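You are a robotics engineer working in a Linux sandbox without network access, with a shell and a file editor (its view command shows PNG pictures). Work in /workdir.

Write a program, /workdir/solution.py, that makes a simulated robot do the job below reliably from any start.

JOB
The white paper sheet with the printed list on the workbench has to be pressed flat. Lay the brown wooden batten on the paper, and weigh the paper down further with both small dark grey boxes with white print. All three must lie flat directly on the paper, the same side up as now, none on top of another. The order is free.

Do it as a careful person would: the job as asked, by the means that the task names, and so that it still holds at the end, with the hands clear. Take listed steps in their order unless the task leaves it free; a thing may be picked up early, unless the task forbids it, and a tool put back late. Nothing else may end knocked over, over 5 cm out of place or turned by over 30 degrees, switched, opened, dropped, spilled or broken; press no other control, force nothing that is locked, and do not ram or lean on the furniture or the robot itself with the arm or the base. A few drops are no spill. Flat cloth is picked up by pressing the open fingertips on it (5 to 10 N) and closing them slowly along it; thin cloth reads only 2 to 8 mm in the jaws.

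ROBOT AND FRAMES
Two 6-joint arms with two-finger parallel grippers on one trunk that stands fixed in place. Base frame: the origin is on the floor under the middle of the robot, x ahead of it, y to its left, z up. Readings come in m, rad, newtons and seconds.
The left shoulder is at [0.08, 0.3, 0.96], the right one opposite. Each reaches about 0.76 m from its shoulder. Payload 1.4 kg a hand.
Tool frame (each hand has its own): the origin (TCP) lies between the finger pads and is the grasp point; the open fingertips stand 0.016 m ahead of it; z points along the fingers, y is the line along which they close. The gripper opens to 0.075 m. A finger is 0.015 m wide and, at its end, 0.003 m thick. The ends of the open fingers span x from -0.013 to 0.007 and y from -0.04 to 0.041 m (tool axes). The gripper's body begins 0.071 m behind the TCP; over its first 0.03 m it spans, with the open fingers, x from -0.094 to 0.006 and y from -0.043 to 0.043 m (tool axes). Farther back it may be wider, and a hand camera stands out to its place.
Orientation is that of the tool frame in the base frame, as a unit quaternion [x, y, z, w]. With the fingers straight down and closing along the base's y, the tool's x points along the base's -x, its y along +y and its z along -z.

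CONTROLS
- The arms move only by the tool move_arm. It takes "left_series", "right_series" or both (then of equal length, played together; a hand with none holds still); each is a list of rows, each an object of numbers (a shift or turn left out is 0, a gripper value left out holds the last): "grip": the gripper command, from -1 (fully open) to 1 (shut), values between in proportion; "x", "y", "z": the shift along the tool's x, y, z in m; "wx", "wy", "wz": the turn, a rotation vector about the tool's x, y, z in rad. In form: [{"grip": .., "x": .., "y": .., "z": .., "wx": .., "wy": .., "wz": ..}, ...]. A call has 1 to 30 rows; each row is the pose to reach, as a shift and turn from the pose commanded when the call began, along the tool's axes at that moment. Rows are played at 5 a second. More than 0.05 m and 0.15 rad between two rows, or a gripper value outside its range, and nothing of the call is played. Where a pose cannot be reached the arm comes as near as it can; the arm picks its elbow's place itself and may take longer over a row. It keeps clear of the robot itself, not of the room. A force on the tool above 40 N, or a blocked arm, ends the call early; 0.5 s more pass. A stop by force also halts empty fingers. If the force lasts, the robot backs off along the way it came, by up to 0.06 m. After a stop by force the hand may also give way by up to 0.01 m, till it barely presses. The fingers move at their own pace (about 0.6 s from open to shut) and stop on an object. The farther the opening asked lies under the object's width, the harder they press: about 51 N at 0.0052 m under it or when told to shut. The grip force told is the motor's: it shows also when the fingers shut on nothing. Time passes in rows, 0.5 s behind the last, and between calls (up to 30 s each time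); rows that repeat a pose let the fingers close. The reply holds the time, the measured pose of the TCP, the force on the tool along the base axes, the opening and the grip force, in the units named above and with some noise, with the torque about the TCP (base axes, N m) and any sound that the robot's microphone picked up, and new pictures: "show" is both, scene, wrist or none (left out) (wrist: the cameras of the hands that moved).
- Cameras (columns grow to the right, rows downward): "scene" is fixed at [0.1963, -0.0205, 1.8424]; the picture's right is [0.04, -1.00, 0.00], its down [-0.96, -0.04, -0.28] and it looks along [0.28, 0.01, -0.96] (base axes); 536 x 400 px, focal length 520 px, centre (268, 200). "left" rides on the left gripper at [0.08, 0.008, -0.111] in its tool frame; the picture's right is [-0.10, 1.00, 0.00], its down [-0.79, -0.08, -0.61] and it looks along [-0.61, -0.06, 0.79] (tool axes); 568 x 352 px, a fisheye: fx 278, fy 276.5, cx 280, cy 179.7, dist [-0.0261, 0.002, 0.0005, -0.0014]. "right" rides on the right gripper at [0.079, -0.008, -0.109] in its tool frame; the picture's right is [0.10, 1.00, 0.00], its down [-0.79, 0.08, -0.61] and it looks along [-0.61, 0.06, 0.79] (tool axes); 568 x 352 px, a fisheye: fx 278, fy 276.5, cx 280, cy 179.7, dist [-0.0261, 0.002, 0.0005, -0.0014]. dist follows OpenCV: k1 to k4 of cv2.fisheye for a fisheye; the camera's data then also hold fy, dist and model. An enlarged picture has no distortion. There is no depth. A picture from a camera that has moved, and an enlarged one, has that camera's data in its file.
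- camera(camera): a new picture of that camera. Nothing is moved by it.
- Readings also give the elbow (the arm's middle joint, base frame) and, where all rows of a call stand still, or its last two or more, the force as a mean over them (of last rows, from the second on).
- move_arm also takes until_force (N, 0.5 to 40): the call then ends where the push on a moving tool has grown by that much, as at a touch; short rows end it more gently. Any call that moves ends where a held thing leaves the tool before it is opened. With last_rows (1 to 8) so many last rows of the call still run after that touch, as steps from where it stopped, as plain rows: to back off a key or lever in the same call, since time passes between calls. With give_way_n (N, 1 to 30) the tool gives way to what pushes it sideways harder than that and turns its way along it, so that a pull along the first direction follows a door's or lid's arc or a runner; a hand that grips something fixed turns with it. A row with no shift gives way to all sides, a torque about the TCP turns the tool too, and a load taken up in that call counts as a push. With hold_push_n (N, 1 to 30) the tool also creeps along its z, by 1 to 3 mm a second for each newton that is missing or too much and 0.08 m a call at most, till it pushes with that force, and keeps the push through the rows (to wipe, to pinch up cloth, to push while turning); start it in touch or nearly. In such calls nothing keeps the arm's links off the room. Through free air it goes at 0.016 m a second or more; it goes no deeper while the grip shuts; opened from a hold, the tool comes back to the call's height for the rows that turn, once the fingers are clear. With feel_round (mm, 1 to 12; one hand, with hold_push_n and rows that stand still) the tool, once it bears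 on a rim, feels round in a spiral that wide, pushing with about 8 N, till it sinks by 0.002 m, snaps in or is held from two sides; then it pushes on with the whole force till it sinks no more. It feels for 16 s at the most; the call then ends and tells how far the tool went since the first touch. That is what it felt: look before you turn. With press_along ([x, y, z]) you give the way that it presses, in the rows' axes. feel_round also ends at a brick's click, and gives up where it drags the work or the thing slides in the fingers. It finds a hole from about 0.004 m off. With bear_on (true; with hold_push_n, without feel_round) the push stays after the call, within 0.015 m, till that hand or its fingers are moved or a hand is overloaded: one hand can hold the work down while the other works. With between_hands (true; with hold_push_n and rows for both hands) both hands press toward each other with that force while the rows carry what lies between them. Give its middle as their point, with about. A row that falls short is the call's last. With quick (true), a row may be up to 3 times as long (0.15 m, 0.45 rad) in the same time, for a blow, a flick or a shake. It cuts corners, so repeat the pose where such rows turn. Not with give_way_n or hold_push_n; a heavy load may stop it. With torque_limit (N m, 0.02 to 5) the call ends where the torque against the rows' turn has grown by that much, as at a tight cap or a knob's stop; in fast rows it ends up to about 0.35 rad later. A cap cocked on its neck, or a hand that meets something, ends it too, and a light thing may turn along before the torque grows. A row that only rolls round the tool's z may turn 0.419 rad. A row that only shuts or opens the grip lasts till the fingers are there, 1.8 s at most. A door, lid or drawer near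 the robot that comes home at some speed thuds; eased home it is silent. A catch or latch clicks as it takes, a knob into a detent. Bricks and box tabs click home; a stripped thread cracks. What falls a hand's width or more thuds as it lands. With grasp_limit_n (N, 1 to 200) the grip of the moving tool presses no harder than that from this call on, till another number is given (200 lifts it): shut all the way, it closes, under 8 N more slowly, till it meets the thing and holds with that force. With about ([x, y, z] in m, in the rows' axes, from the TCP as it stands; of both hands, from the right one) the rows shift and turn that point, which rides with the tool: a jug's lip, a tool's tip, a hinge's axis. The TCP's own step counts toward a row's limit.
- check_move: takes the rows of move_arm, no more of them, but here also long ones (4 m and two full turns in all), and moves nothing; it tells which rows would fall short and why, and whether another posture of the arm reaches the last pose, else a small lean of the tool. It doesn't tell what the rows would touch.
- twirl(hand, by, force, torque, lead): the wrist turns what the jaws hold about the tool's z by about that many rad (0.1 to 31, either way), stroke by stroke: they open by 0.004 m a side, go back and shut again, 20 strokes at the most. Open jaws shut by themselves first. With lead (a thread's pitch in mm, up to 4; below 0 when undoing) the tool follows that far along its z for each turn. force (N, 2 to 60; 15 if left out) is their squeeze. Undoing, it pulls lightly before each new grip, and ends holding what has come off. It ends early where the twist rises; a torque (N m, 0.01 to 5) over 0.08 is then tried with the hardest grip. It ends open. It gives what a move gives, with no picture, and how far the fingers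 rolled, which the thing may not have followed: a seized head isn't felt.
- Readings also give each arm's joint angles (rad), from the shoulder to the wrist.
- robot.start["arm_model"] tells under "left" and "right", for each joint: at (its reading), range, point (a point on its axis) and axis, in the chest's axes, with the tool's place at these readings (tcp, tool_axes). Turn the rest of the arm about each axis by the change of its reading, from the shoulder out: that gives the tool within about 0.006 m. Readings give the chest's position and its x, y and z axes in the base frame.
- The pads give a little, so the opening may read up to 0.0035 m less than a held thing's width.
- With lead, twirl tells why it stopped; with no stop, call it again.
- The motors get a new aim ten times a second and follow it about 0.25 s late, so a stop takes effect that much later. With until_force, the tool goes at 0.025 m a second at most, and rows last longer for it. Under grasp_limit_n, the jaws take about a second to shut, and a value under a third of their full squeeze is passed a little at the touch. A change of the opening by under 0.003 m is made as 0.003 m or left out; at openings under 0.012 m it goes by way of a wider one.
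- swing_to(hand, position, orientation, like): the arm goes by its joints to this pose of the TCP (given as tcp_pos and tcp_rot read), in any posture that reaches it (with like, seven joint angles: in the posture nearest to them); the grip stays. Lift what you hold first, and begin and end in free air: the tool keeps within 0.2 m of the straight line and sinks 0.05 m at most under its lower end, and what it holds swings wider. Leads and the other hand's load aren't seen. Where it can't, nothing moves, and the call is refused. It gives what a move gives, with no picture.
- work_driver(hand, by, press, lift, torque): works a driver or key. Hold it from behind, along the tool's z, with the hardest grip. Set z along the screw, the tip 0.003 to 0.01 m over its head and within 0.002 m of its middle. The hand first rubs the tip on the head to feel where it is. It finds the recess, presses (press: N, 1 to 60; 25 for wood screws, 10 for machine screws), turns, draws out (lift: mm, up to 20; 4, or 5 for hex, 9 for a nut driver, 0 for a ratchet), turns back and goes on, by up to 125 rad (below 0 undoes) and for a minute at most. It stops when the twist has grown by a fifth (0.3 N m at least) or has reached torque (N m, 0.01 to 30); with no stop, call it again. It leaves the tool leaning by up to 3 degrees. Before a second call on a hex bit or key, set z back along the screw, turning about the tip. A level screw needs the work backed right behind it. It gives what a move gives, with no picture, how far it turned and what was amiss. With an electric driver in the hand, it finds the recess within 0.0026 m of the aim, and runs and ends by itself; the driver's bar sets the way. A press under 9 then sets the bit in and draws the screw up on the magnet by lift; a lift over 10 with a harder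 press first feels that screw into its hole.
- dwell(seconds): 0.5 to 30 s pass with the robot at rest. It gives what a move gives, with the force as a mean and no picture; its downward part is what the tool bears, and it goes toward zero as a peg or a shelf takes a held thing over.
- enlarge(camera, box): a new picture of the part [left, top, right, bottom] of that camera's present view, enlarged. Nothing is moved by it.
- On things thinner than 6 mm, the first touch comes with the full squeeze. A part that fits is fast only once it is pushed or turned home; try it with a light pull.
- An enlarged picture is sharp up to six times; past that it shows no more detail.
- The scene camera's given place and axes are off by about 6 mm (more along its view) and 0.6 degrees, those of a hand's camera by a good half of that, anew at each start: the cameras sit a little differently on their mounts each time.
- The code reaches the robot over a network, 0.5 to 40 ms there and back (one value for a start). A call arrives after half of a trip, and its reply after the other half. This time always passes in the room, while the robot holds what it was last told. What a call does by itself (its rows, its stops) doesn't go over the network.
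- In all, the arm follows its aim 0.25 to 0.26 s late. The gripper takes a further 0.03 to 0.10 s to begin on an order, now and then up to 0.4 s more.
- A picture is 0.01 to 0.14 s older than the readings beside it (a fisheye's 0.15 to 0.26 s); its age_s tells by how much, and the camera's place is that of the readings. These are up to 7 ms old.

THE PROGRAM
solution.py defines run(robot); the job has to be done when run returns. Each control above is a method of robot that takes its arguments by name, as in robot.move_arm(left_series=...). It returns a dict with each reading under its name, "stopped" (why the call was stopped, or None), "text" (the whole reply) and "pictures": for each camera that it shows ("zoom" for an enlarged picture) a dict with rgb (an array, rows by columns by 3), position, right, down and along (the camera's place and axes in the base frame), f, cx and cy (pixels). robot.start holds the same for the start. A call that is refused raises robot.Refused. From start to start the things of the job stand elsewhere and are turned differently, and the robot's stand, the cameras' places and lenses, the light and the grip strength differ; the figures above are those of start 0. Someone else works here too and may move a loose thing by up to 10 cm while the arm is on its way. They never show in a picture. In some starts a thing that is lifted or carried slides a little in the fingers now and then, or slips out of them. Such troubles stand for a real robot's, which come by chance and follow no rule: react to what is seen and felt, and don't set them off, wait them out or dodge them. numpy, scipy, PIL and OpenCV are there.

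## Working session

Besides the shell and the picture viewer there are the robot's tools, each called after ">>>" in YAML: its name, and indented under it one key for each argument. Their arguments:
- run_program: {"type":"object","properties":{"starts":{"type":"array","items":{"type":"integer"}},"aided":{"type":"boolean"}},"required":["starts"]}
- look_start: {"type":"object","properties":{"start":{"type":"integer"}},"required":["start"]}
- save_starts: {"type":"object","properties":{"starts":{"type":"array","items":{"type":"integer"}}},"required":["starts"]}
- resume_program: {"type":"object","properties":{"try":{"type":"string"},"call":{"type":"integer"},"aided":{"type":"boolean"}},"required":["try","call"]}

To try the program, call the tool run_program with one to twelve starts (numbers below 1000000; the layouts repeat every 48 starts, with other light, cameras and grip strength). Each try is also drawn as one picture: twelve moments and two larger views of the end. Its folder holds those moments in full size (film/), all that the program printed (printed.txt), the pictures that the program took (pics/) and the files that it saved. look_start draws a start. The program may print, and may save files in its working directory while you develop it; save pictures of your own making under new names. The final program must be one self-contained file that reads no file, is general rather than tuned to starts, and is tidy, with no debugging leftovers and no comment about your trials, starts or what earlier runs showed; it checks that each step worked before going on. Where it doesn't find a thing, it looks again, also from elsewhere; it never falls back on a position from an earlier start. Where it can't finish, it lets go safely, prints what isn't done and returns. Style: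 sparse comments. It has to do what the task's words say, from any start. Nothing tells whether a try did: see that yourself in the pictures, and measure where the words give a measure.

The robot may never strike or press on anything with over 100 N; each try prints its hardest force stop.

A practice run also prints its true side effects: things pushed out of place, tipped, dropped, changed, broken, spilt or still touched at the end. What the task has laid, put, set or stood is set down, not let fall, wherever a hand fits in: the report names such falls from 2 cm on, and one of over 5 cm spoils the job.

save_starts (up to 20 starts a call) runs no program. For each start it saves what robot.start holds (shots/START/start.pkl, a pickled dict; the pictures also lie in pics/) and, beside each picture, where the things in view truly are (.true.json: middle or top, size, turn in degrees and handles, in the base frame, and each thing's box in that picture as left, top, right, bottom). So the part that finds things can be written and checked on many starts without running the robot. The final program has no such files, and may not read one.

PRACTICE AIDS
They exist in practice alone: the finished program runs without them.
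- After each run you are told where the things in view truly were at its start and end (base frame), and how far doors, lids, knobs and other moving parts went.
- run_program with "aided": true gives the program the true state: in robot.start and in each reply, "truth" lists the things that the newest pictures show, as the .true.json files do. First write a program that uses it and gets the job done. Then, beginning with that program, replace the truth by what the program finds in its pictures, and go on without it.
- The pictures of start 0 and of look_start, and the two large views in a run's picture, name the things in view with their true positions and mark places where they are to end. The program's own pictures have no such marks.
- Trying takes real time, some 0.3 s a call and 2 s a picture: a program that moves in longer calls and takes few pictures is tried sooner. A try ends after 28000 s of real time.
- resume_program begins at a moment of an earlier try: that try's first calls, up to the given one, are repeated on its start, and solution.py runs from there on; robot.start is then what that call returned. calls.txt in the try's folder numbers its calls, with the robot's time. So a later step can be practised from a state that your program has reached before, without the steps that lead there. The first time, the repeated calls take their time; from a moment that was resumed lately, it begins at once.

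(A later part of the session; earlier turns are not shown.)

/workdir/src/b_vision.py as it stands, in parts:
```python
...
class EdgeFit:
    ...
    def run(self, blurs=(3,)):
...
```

View /workdir/runs/026_start206/film.png

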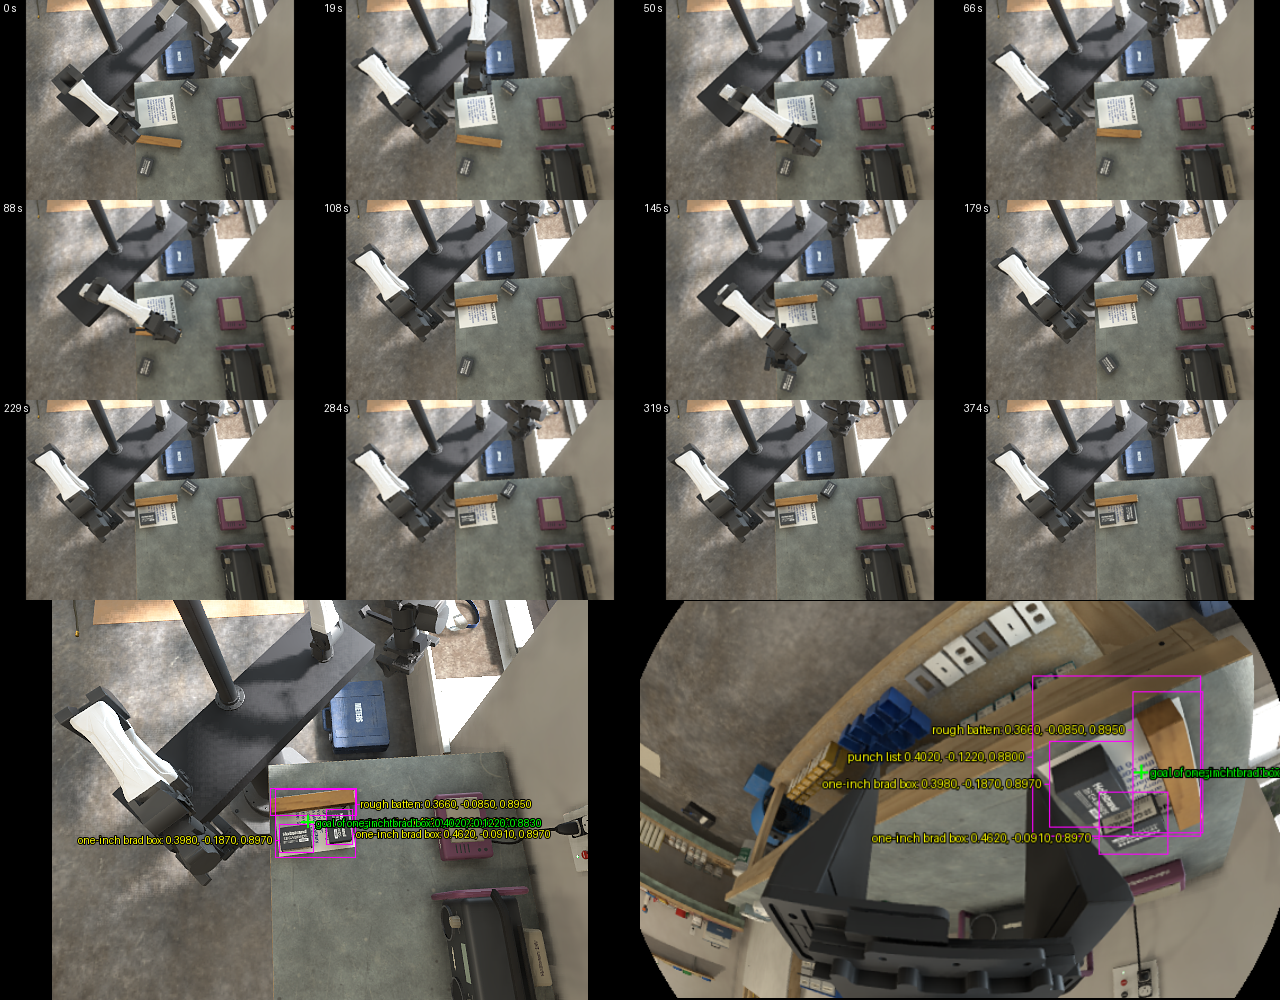

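```bash
cd /workdir && cat > my/ends.py <<'EOF'
import sys,glob,cv2,numpy as np
ims=[]
for d in sys.argv[1:]:
    f=sorted(glob.glob(d+'/pics/*zoom*.png'))[-1]; im=cv2.imread(f); s=300/max(im.shape[:2]); im=cv2.resize(im,None,fx=s,fy=s,interpolation=cv2.INTER_AREA)
    im=cv2.copyMakeBorder(im,0,300-im.shape[0],0,300-im.shape[1],0); cv2.putText(im,d.split('start')[1],(4,16),0,.55,(0,255,255),2); ims.append(im)
while len(ims)%4: ims.append(ims[0]*0)
cv2.imwrite('my/t.png',np.vstack([np.hstack(ims[i:i+4]) for i in range(0,len(ims),4)]))
EOF
ls runs/026_start200/pics | tail -4; python3 my/ends.py runs/026_*
```

```text
138_scene.json
138_scene.png
139_zoom.json
139_zoom.png
```

View /workdir/my/t.png

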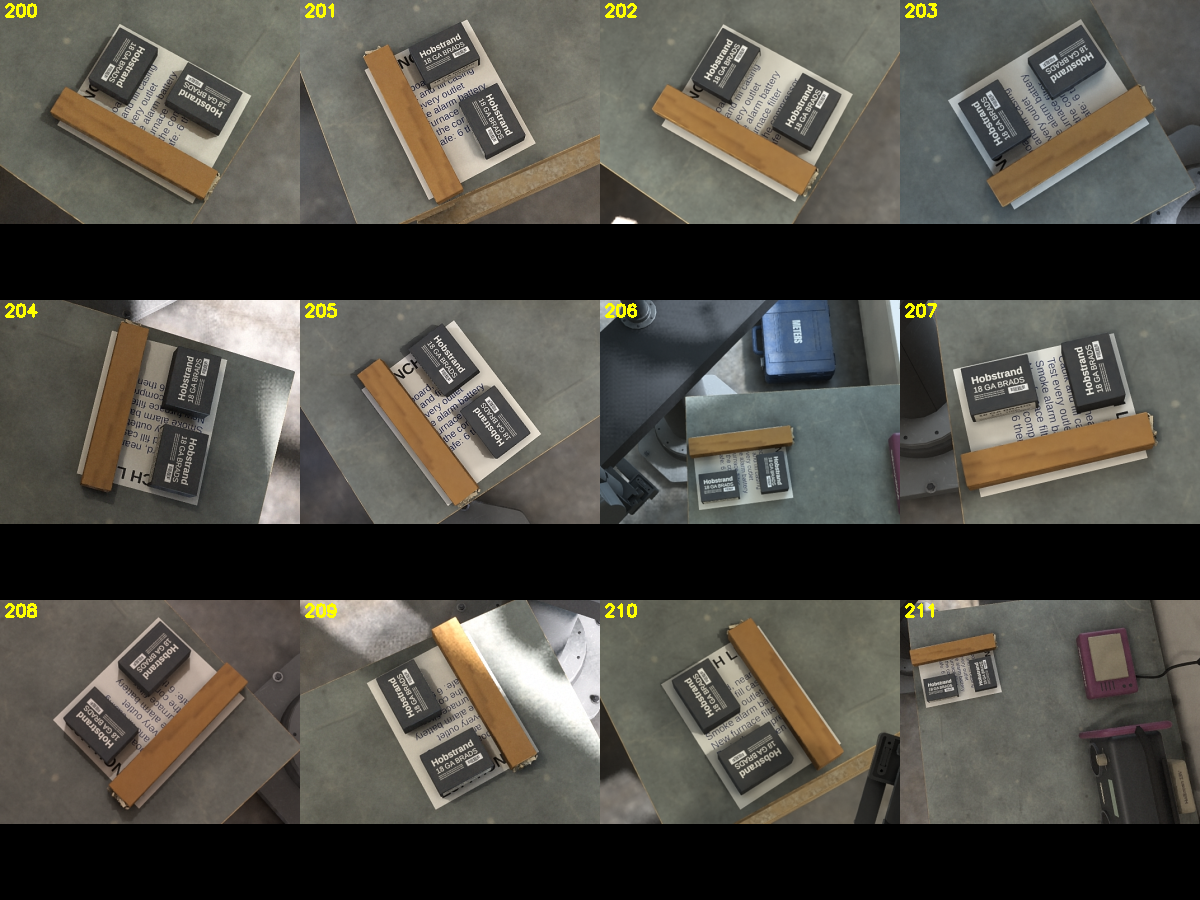

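```bash
cd /workdir && cp solution.py my/final_026.py && cp -r src my/src_v6 && md5sum solution.py runs/026_start200/solution.py
```

```text
afb86ef82a1c9a209f73cbc6ce17f158  solution.py
afb86ef82a1c9a209f73cbc6ce17f158  runs/026_start200/solution.py
```

>>> run_program:
  starts: [212,213,214,215,216,217,218,219,220,221,222,223]
  aided: false

```text
start 212: the program ran to its end; ended at 184 s after 75 calls; force stops 0; side effects: none; picture: runs/027_start212/film.png
truly, at the start (base frame, m): rough batten middle [0.572, -0.111, 0.895], turned -161.0 degrees; punch list middle [0.402, 0.02, 0.881], its own corners [[0.276, -0.003, 0.88], [0.396, -0.108, 0.88], [0.528, 0.043, 0.88], [0.407, 0.148, 0.88]], 100% lying open; one-inch brad box middle [0.668, -0.203, 0.897], turned 20.0 degrees; one-inch brad box middle [0.529, 0.264, 0.897], turned 111.0 degrees; battery charger middle [0.7, 0.262, 0.904], turned -45.0 degrees
truly, at the end (base frame, m): rough batten middle [0.363, 0.053, 0.895], turned -130.0 degrees; punch list middle [0.402, 0.02, 0.88], its own corners [[0.276, -0.003, 0.88], [0.396, -0.108, 0.88], [0.528, 0.043, 0.88], [0.407, 0.148, 0.88]], 100% lying open; one-inch brad box middle [0.399, -0.042, 0.897], turned 49.0 degrees; one-inch brad box middle [0.461, 0.051, 0.897], turned 139.0 degrees; battery charger middle [0.7, 0.262, 0.904], turned -45.0 degrees
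truly, parts that move: radio volume knob turns from 0 (shut) to 240 (open) degrees: 0 at the start, 0 to 0 on the way, 0 at the end; radio tuning knob turns from 0 (shut) to 240 (open) degrees: 60 at the start, 60 to 60 on the way, 60 at the end; moisture meter button slides from 0 (shut) to 3 (open) mm: -0 at the start, -0 to -0 on the way, -0 at the end; radio aerial turns from 0 (shut) to 90 (open) degrees: -0 at the start, -0 to -0 on the way, -0 at the end; outlet reset button slides from 0 (shut) to 3 (open) mm: -0 at the start, -0 to -0 on the way, -0 at the end; outlet test button slides from 0 (shut) to 3 (open) mm: -0 at the start, -0 to -0 on the way, -0 at the end; laser measure button slides from 0 (shut) to 3 (open) mm: -0 at the start, -0 to -0 on the way, -0 at the end
The batten and both boxes lie on the paper.

start 213: the program ran to its end; ended at 234 s after 90 calls; force stops 0; side effects: none; picture: runs/027_start213/film.png
truly, at the start (base frame, m): rough batten middle [0.469, -0.145, 0.895], turned 43.0 degrees; punch list middle [0.402, -0.051, 0.881], its own corners [[0.276, -0.074, 0.88], [0.396, -0.179, 0.88], [0.528, -0.028, 0.88], [0.407, 0.077, 0.88]], 100% lying open; one-inch brad box middle [0.631, -0.304, 0.897], turned -97.0 degrees; one-inch brad box middle [0.467, 0.208, 0.897], turned 132.0 degrees; battery charger middle [0.7, 0.191, 0.904], turned -45.0 degrees; battery charger cord middle [0.803, 0.217, 1.001]
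truly, at the end (base frame, m): rough batten middle [0.363, -0.016, 0.895], turned 49.0 degrees; punch list middle [0.402, -0.051, 0.88], its own corners [[0.276, -0.074, 0.88], [0.397, -0.179, 0.88], [0.528, -0.027, 0.88], [0.407, 0.077, 0.88]], 100% lying open; one-inch brad box middle [0.382, -0.112, 0.897], turned 139.0 degrees; one-inch brad box middle [0.46, -0.021, 0.897], turned 139.0 degrees; battery charger middle [0.7, 0.191, 0.904], turned -45.0 degrees
truly, parts that move: radio volume knob turns from 0 (shut) to 240 (open) degrees: 0 at the start, 0 to 0 on the way, 0 at the end; radio tuning knob turns from 0 (shut) to 240 (open) degrees: 60 at the start, 60 to 60 on the way, 60 at the end; radio aerial turns from 0 (shut) to 90 (open) degrees: -0 at the start, -0 to -0 on the way, -0 at the end; moisture meter button slides from 0 (shut) to 3 (open) mm: -0 at the start, -0 to -0 on the way, -0 at the end
The batten and both boxes lie on the paper.

start 214: the program ran to its end; ended at 239 s after 93 calls; force stops 0; side effects: none; picture: runs/027_start214/film.png
truly, at the start (base frame, m): rough batten middle [0.661, -0.17, 0.895], turned 92.0 degrees; punch list middle [0.402, -0.051, 0.881], its own corners [[0.276, -0.074, 0.88], [0.396, -0.179, 0.88], [0.528, -0.028, 0.88], [0.407, 0.077, 0.88]], 100% lying open; one-inch brad box middle [0.532, -0.282, 0.897], turned 126.0 degrees; one-inch brad box middle [0.506, 0.107, 0.897], turned -151.0 degrees; battery charger middle [0.7, 0.191, 0.904], turned -45.0 degrees; battery charger cord middle [0.803, 0.217, 1.001]
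truly, at the end (base frame, m): rough batten middle [0.443, -0.084, 0.895], turned 49.0 degrees; punch list middle [0.402, -0.051, 0.88], its own corners [[0.276, -0.074, 0.88], [0.396, -0.179, 0.88], [0.528, -0.028, 0.88], [0.407, 0.077, 0.88]], 100% lying open; one-inch brad box middle [0.407, 0.014, 0.897], turned -131.0 degrees; one-inch brad box middle [0.339, -0.079, 0.897], turned 138.0 degrees; battery charger middle [0.7, 0.191, 0.904], turned -45.0 degrees
truly, parts that move: radio volume knob turns from 0 (shut) to 240 (open) degrees: 0 at the start, 0 to 0 on the way, 0 at the end; radio tuning knob turns from 0 (shut) to 240 (open) degrees: 60 at the start, 60 to 60 on the way, 60 at the end; moisture meter button slides from 0 (shut) to 3 (open) mm: -0 at the start, -0 to -0 on the way, -0 at the end; laser measure button slides from 0 (shut) to 3 (open) mm: -0 at the start, -0 to -0 on the way, -0 at the end
The batten and both boxes lie on the paper.

start 215: the program ran to its end; ended at 242 s after 100 calls; force stops 0; side effects: none; picture: runs/027_start215/film.png
truly, at the start (base frame, m): rough batten middle [0.567, -0.102, 0.895], turned 57.0 degrees; punch list middle [0.402, -0.051, 0.881], its own corners [[0.276, -0.074, 0.88], [0.396, -0.179, 0.88], [0.528, -0.028, 0.88], [0.407, 0.077, 0.88]], 100% lying open; one-inch brad box middle [0.651, -0.161, 0.897], turned -123.0 degrees; one-inch brad box middle [0.516, 0.112, 0.897], turned -174.0 degrees; battery charger middle [0.7, 0.191, 0.904], turned -45.0 degrees; battery charger cord middle [0.803, 0.217, 1.001]
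truly, at the end (base frame, m): rough batten middle [0.364, -0.017, 0.895], turned 49.0 degrees; punch list middle [0.402, -0.051, 0.88], its own corners [[0.276, -0.074, 0.88], [0.396, -0.179, 0.88], [0.528, -0.028, 0.88], [0.407, 0.077, 0.88]], 100% lying open; one-inch brad box middle [0.397, -0.114, 0.897], turned -131.0 degrees; one-inch brad box middle [0.463, -0.025, 0.897], turned 139.0 degrees; battery charger middle [0.7, 0.191, 0.904], turned -45.0 degrees
truly, parts that move: radio volume knob turns from 0 (shut) to 240 (open) degrees: 0 at the start, 0 to 0 on the way, 0 at the end; radio tuning knob turns from 0 (shut) to 240 (open) degrees: 60 at the start, 60 to 60 on the way, 60 at the end; radio aerial turns from 0 (shut) to 90 (open) degrees: -0 at the start, -0 to -0 on the way, -0 at the end; outlet reset button slides from 0 (shut) to 3 (open) mm: -0 at the start, -0 to -0 on the way, -0 at the end; outlet test button slides from 0 (shut) to 3 (open) mm: -0 at the start, -0 to -0 on the way, -0 at the end; moisture meter button slides from 0 (shut) to 3 (open) mm: -0 at the start, -0 to -0 on the way, -0 at the end
The batten and both boxes lie on the paper.

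start 216: the program ran to its end; ended at 357 s after 135 calls; force stops 0; side effects: none; picture: runs/027_start216/film.png
truly, at the start (base frame, m): rough batten middle [0.689, -0.002, 0.895], turned -61.0 degrees; punch list middle [0.437, -0.016, 0.881], its own corners [[0.311, -0.039, 0.88], [0.432, -0.143, 0.88], [0.563, 0.007, 0.88], [0.442, 0.112, 0.88]], 100% lying open; one-inch brad box middle [0.634, -0.235, 0.897], turned 162.0 degrees; one-inch brad box middle [0.484, 0.182, 0.897], turned 13.0 degrees; battery charger middle [0.735, 0.226, 0.904], turned -45.0 degrees
truly, at the end (base frame, m): rough batten middle [0.478, -0.05, 0.895], turned -131.0 degrees; punch list middle [0.437, -0.018, 0.88], its own corners [[0.311, -0.041, 0.88], [0.432, -0.146, 0.88], [0.563, 0.006, 0.88], [0.442, 0.11, 0.88]], 100% lying open; one-inch brad box middle [0.442, 0.048, 0.897], turned -131.0 degrees; one-inch brad box middle [0.374, -0.044, 0.897], turned -41.0 degrees; battery charger middle [0.735, 0.226, 0.904], turned -45.0 degrees
truly, parts that move: radio volume knob turns from 0 (shut) to 240 (open) degrees: 0 at the start, 0 to 0 on the way, 0 at the end; radio tuning knob turns from 0 (shut) to 240 (open) degrees: 60 at the start, 60 to 60 on the way, 60 at the end; moisture meter button slides from 0 (shut) to 3 (open) mm: -0 at the start, -0 to -0 on the way, -0 at the end; outlet reset button slides from 0 (shut) to 3 (open) mm: -0 at the start, -0 to -0 on the way, -0 at the end; outlet test button slides from 0 (shut) to 3 (open) mm: -0 at the start, -0 to -0 on the way, -0 at the end
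Trying anew: stopped in row 9 (left hand): the held thing left the tool; the commanded pose is now the measured one
Trying anew: the box is not where it was
The batten and both boxes lie on the paper.

start 217: the program ran to its end; ended at 275 s after 104 calls; force stops 0; side effects: none; picture: runs/027_start217/film.png
truly, at the start (base frame, m): rough batten middle [0.663, -0.146, 0.895], turned -41.0 degrees; punch list middle [0.437, -0.086, 0.881], its own corners [[0.311, -0.109, 0.88], [0.432, -0.214, 0.88], [0.563, -0.063, 0.88], [0.442, 0.042, 0.88]], 100% lying open; one-inch brad box middle [0.537, -0.296, 0.897], turned 27.0 degrees; one-inch brad box middle [0.587, 0.065, 0.897], turned -92.0 degrees; battery charger middle [0.735, 0.156, 0.904], turned -45.0 degrees
truly, at the end (base frame, m): rough batten middle [0.476, -0.121, 0.895], turned 49.0 degrees; punch list middle [0.437, -0.086, 0.88], its own corners [[0.311, -0.109, 0.88], [0.432, -0.214, 0.88], [0.563, -0.063, 0.88], [0.443, 0.042, 0.88]], 100% lying open; one-inch brad box middle [0.375, -0.099, 0.897], turned 49.0 degrees; one-inch brad box middle [0.457, -0.021, 0.897], turned -41.0 degrees
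truly, parts that move: radio volume knob turns from 0 (shut) to 240 (open) degrees: 0 at the start, 0 to 0 on the way, 0 at the end; radio tuning knob turns from 0 (shut) to 240 (open) degrees: 60 at the start, 60 to 60 on the way, 60 at the end; radio aerial turns from 0 (shut) to 90 (open) degrees: -0 at the start, -0 to -0 on the way, -0 at the end; outlet reset button slides from 0 (shut) to 3 (open) mm: -0 at the start, -0 to -0 on the way, -0 at the end; outlet test button slides from 0 (shut) to 3 (open) mm: -0 at the start, -0 to -0 on the way, -0 at the end
The batten and both boxes lie on the paper.

start 218: the program ran to its end; ended at 275 s after 102 calls; force stops 0; side effects: none; picture: runs/027_start218/film.png
truly, at the start (base frame, m): rough batten middle [0.606, -0.074, 0.895], turned 35.0 degrees; punch list middle [0.402, -0.051, 0.881], its own corners [[0.276, -0.074, 0.88], [0.396, -0.179, 0.88], [0.528, -0.028, 0.88], [0.407, 0.077, 0.88]], 100% lying open; one-inch brad box middle [0.7, -0.202, 0.897], turned 120.0 degrees; one-inch brad box middle [0.585, 0.1, 0.897], turned -116.0 degrees; battery charger middle [0.7, 0.191, 0.904], turned -45.0 degrees; battery charger cord middle [0.803, 0.217, 1.001]
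truly, at the end (base frame, m): rough batten middle [0.363, -0.019, 0.895], turned 49.0 degrees; punch list middle [0.402, -0.051, 0.88], its own corners [[0.276, -0.074, 0.88], [0.396, -0.179, 0.88], [0.528, -0.028, 0.88], [0.407, 0.077, 0.88]], 100% lying open; one-inch brad box middle [0.399, -0.114, 0.897], turned -132.0 degrees; one-inch brad box middle [0.463, -0.038, 0.897], turned -132.0 degrees; battery charger middle [0.7, 0.191, 0.904], turned -45.0 degrees
truly, parts that move: radio volume knob turns from 0 (shut) to 240 (open) degrees: 0 at the start, 0 to 0 on the way, 0 at the end; radio tuning knob turns from 0 (shut) to 240 (open) degrees: 60 at the start, 60 to 60 on the way, 60 at the end; radio aerial turns from 0 (shut) to 90 (open) degrees: -0 at the start, -0 to -0 on the way, -0 at the end; outlet reset button slides from 0 (shut) to 3 (open) mm: -0 at the start, -0 to -0 on the way, -0 at the end; outlet test button slides from 0 (shut) to 3 (open) mm: -0 at the start, -0 to -0 on the way, -0 at the end; moisture meter button slides from 0 (shut) to 3 (open) mm: -0 at the start, -0 to -0 on the way, -0 at the end
Trying anew: the box is not where it was
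The batten and both boxes lie on the paper.

start 219: the program ran to its end; ended at 277 s after 108 calls; force stops 0; side effects: none; picture: runs/027_start219/film.png
truly, at the start (base frame, m): rough batten middle [0.63, -0.03, 0.895], turned 31.0 degrees; punch list middle [0.437, -0.016, 0.881], its own corners [[0.311, -0.039, 0.88], [0.432, -0.143, 0.88], [0.563, 0.007, 0.88], [0.442, 0.112, 0.88]], 100% lying open; one-inch brad box middle [0.681, -0.168, 0.897], turned 167.0 degrees; one-inch brad box middle [0.578, 0.101, 0.897], turned 17.0 degrees; battery charger middle [0.735, 0.226, 0.904], turned -45.0 degrees
truly, at the end (base frame, m): rough batten middle [0.396, 0.017, 0.895], turned 50.0 degrees; punch list middle [0.437, -0.016, 0.88], its own corners [[0.311, -0.039, 0.88], [0.432, -0.144, 0.88], [0.563, 0.007, 0.88], [0.442, 0.112, 0.88]], 100% lying open; one-inch brad box middle [0.416, -0.067, 0.897], turned 155.0 degrees; one-inch brad box middle [0.498, 0.015, 0.897], turned -41.0 degrees
truly, parts that move: radio volume knob turns from 0 (shut) to 240 (open) degrees: 0 at the start, 0 to 0 on the way, 0 at the end; radio tuning knob turns from 0 (shut) to 240 (open) degrees: 60 at the start, 60 to 60 on the way, 60 at the end; radio aerial turns from 0 (shut) to 90 (open) degrees: -0 at the start, -0 to -0 on the way, -0 at the end; moisture meter button slides from 0 (shut) to 3 (open) mm: -0 at the start, -0 to -0 on the way, -0 at the end
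Trying anew: the box is not where it was
Trying anew: stopped in row 10 (right hand): the held thing left the tool; the commanded pose is now the measured one
The batten and both boxes lie on the paper.

start 220: the program ran to its end; ended at 234 s after 91 calls; force stops 0; side effects: none; picture: runs/027_start220/film.png
truly, at the start (base frame, m): rough batten middle [0.538, -0.115, 0.895], turned 62.0 degrees; punch list middle [0.402, -0.051, 0.881], its own corners [[0.276, -0.074, 0.88], [0.396, -0.179, 0.88], [0.528, -0.028, 0.88], [0.407, 0.077, 0.88]], 100% lying open; one-inch brad box middle [0.602, -0.237, 0.897], turned -62.0 degrees; one-inch brad box middle [0.568, 0.141, 0.897], turned 8.0 degrees; battery charger middle [0.7, 0.191, 0.904], turned -45.0 degrees; battery charger cord middle [0.803, 0.217, 1.001]
truly, at the end (base frame, m): rough batten middle [0.362, -0.015, 0.895], turned 49.0 degrees; punch list middle [0.402, -0.051, 0.88], its own corners [[0.276, -0.074, 0.88], [0.396, -0.179, 0.88], [0.528, -0.028, 0.88], [0.407, 0.077, 0.88]], 100% lying open; one-inch brad box middle [0.462, -0.04, 0.897], turned 48.0 degrees; one-inch brad box middle [0.381, -0.114, 0.897], turned -40.0 degrees; battery charger middle [0.7, 0.191, 0.904], turned -45.0 degrees
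truly, parts that move: radio volume knob turns from 0 (shut) to 240 (open) degrees: 0 at the start, 0 to 0 on the way, 0 at the end; radio tuning knob turns from 0 (shut) to 240 (open) degrees: 60 at the start, 60 to 60 on the way, 60 at the end; radio aerial turns from 0 (shut) to 90 (open) degrees: -0 at the start, -0 to -0 on the way, -0 at the end; outlet test button slides from 0 (shut) to 3 (open) mm: -0 at the start, -0 to -0 on the way, -0 at the end; moisture meter button slides from 0 (shut) to 3 (open) mm: -0 at the start, -0 to -0 on the way, -0 at the end
The batten and both boxes lie on the paper.

start 221: the program ran to its end; ended at 198 s after 79 calls; force stops 0; side effects: none; picture: runs/027_start221/film.png
truly, at the start (base frame, m): rough batten middle [0.505, -0.156, 0.895], turned -136.0 degrees; punch list middle [0.402, -0.051, 0.881], its own corners [[0.276, -0.074, 0.88], [0.396, -0.179, 0.88], [0.528, -0.028, 0.88], [0.407, 0.077, 0.88]], 100% lying open; one-inch brad box middle [0.651, -0.214, 0.897], turned 8.0 degrees; one-inch brad box middle [0.484, 0.167, 0.897], turned -109.0 degrees; battery charger middle [0.7, 0.191, 0.904], turned -45.0 degrees; battery charger cord middle [0.803, 0.217, 1.001]
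truly, at the end (base frame, m): rough batten middle [0.442, -0.083, 0.895], turned -131.0 degrees; punch list middle [0.402, -0.051, 0.88], its own corners [[0.276, -0.074, 0.88], [0.396, -0.179, 0.88], [0.528, -0.028, 0.88], [0.407, 0.077, 0.88]], 100% lying open; one-inch brad box middle [0.407, 0.014, 0.897], turned 49.0 degrees; one-inch brad box middle [0.338, -0.064, 0.897], turned 49.0 degrees; battery charger middle [0.7, 0.191, 0.904], turned -45.0 degrees
truly, parts that move: radio volume knob turns from 0 (shut) to 240 (open) degrees: 0 at the start, 0 to 0 on the way, 0 at the end; radio tuning knob turns from 0 (shut) to 240 (open) degrees: 60 at the start, 60 to 60 on the way, 60 at the end; moisture meter button slides from 0 (shut) to 3 (open) mm: -0 at the start, -0 to -0 on the way, -0 at the end; radio aerial turns from 0 (shut) to 90 (open) degrees: -0 at the start, -0 to -0 on the way, -0 at the end
The batten and both boxes lie on the paper.

start 222: the program ran to its end; ended at 197 s after 78 calls; force stops 0; side effects: none; picture: runs/027_start222/film.png
truly, at the start (base frame, m): rough batten middle [0.586, -0.12, 0.895], turned -141.0 degrees; punch list middle [0.402, -0.051, 0.881], its own corners [[0.276, -0.074, 0.88], [0.396, -0.179, 0.88], [0.528, -0.028, 0.88], [0.407, 0.077, 0.88]], 100% lying open; one-inch brad box middle [0.723, -0.254, 0.897], turned 157.0 degrees; one-inch brad box middle [0.551, 0.097, 0.897], turned 7.0 degrees; battery charger middle [0.7, 0.191, 0.904], turned -45.0 degrees; battery charger cord middle [0.803, 0.217, 1.001]
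truly, at the end (base frame, m): rough batten middle [0.363, -0.016, 0.895], turned -130.0 degrees; punch list middle [0.402, -0.051, 0.88], its own corners [[0.276, -0.074, 0.88], [0.397, -0.179, 0.88], [0.528, -0.028, 0.88], [0.407, 0.077, 0.88]], 100% lying open; one-inch brad box middle [0.461, -0.04, 0.897], turned -131.0 degrees; one-inch brad box middle [0.383, -0.115, 0.897], turned -40.0 degrees; battery charger middle [0.7, 0.191, 0.904], turned -45.0 degrees
truly, parts that move: radio volume knob turns from 0 (shut) to 240 (open) degrees: 0 at the start, 0 to 0 on the way, 0 at the end; radio aerial turns from 0 (shut) to 90 (open) degrees: -0 at the start, -0 to -0 on the way, -0 at the end; radio tuning knob turns from 0 (shut) to 240 (open) degrees: 60 at the start, 60 to 60 on the way, 60 at the end; moisture meter button slides from 0 (shut) to 3 (open) mm: -0 at the start, -0 to -0 on the way, -0 at the end
The batten and both boxes lie on the paper.

start 223: the program ran to its end; ended at 183 s after 75 calls; force stops 0; side effects: none; picture: runs/027_start223/film.png
truly, at the start (base frame, m): rough batten middle [0.584, 0.031, 0.895], turned -142.0 degrees; punch list middle [0.472, 0.091, 0.881], its own corners [[0.346, 0.067, 0.88], [0.467, -0.037, 0.88], [0.598, 0.114, 0.88], [0.478, 0.218, 0.88]], 100% lying open; one-inch brad box middle [0.631, -0.163, 0.897], turned -5.0 degrees; one-inch brad box middle [0.586, 0.23, 0.897], turned -165.0 degrees
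truly, at the end (base frame, m): rough batten middle [0.432, 0.125, 0.895], turned -131.0 degrees; punch list middle [0.472, 0.091, 0.88], its own corners [[0.346, 0.068, 0.88], [0.467, -0.037, 0.88], [0.598, 0.113, 0.88], [0.478, 0.218, 0.88]], 100% lying open; one-inch brad box middle [0.469, 0.027, 0.897], turned 49.0 degrees; one-inch brad box middle [0.531, 0.12, 0.897], turned 138.0 degrees
truly, parts that move: radio volume knob turns from 0 (shut) to 240 (open) degrees: 0 at the start, 0 to 0 on the way, 0 at the end; radio tuning knob turns from 0 (shut) to 240 (open) degrees: 60 at the start, 60 to 60 on the way, 60 at the end; moisture meter button slides from 0 (shut) to 3 (open) mm: -0 at the start, -0 to -0 on the way, -0 at the end
The batten and both boxes lie on the paper.
```

```bash
cd /workdir && cat > my/c2.py <<'EOF'
import sys,subprocess,numpy as np
# tag px py pyaw | batten x y yaw | box x y yaw | box x y yaw   (mm, degrees)
out=''
for l in sys.stdin:
    v=l.split()
    if not v: continue
    n=list(map(float,v[1:])); a=np.radians(n[2]); R=np.array([[np.cos(a),-np.sin(a)],[np.sin(a),np.cos(a)]])
    pc=[[*((R@c+n[:2])/1000).round(4).tolist(),.88] for c in np.array([(-100,80),(-100,-80),(100,-80),(100,80)])]
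    out+=f"{v[0]} batten middle {[n[3]/1e3,n[4]/1e3,.895]}, turned {n[5]} corners {pc} box middle {[n[6]/1e3,n[7]/1e3,.897]}, turned {n[8]} box middle {[n[9]/1e3,n[10]/1e3,.897]}, turned {n[11]}\n"
print(subprocess.run(['python3','/workdir/my/chk.py','-'],input=out,text=True,capture_output=True).stdout.replace(' z897','').replace(' z895',''))
EOF
python3 my/c2.py <<'EOF'
212 402 20 49 363 53 -130 399 -42 49 461 51 139
213 402 -51 49 363 -16 49 382 -112 139 460 -21 139
214 402 -51 49 443 -84 49 407 14 -131 339 -79 138
215 402 -51 49 364 -17 49 397 -114 -131 463 -25 139
216 437 -18 49 478 -50 -131 442 48 -131 374 -44 -41
217 437 -86 49 476 -121 49 375 -99 49 457 -21 -41
218 402 -51 49 363 -19 49 399 -114 -132 463 -38 -132
219 437 -16 49 396 17 50 416 -67 155 498 15 -41
220 402 -51 49 362 -15 49 462 -40 48 381 -114 -40
221 402 -51 49 442 -83 -131 407 14 49 338 -64 49
222 402 -51 49 363 -16 -130 461 -40 -131 383 -115 -40
223 472 91 49 432 125 -131 469 27 49 531 120 138
EOF
python3 my/ends.py runs/027_*
```

```text
212 OK  ten in by -11,8; box in by 11,13; box in by 9,16 gaps [40, 17, 42]
213 OK  ten in by -11,9; box in by 12,15; box in by 10,16 gaps [18, 17, 62]
214 OK  ten in by -12,8; box in by 8,12; box in by 8,10 gaps [43, 22, 45]
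215 OK  ten in by -11,10; box in by 9,13; box in by 11,11 gaps [41, 21, 41]
216 OK  ten in by -13,9; box in by 7,12; box in by 10,10 gaps [43, 23, 45]
217 OK  ten in by -11,9; box in by 10,13; box in by 9,12 gaps [43, 21, 44]
218 OK  ten in by -11,11; box in by 10,11; box in by 10,13 gaps [41, 39, 19]
219 OK  ten in by -12,7; box in by 9,16; box in by 8,14 gaps [4, 20, 48]
220 OK  ten in by -11,7; box in by 12,12; box in by 9,14 gaps [43, 20, 39]
221 OK  ten in by -12,10; box in by 8,12; box in by 8,11 gaps [42, 43, 24]
222 OK  ten in by -11,7; box in by 13,14; box in by 10,12 gaps [42, 20, 38]
223 OK  ten in by -11,9; box in by 10,11; box in by 10,14 gaps [44, 18, 41]
```

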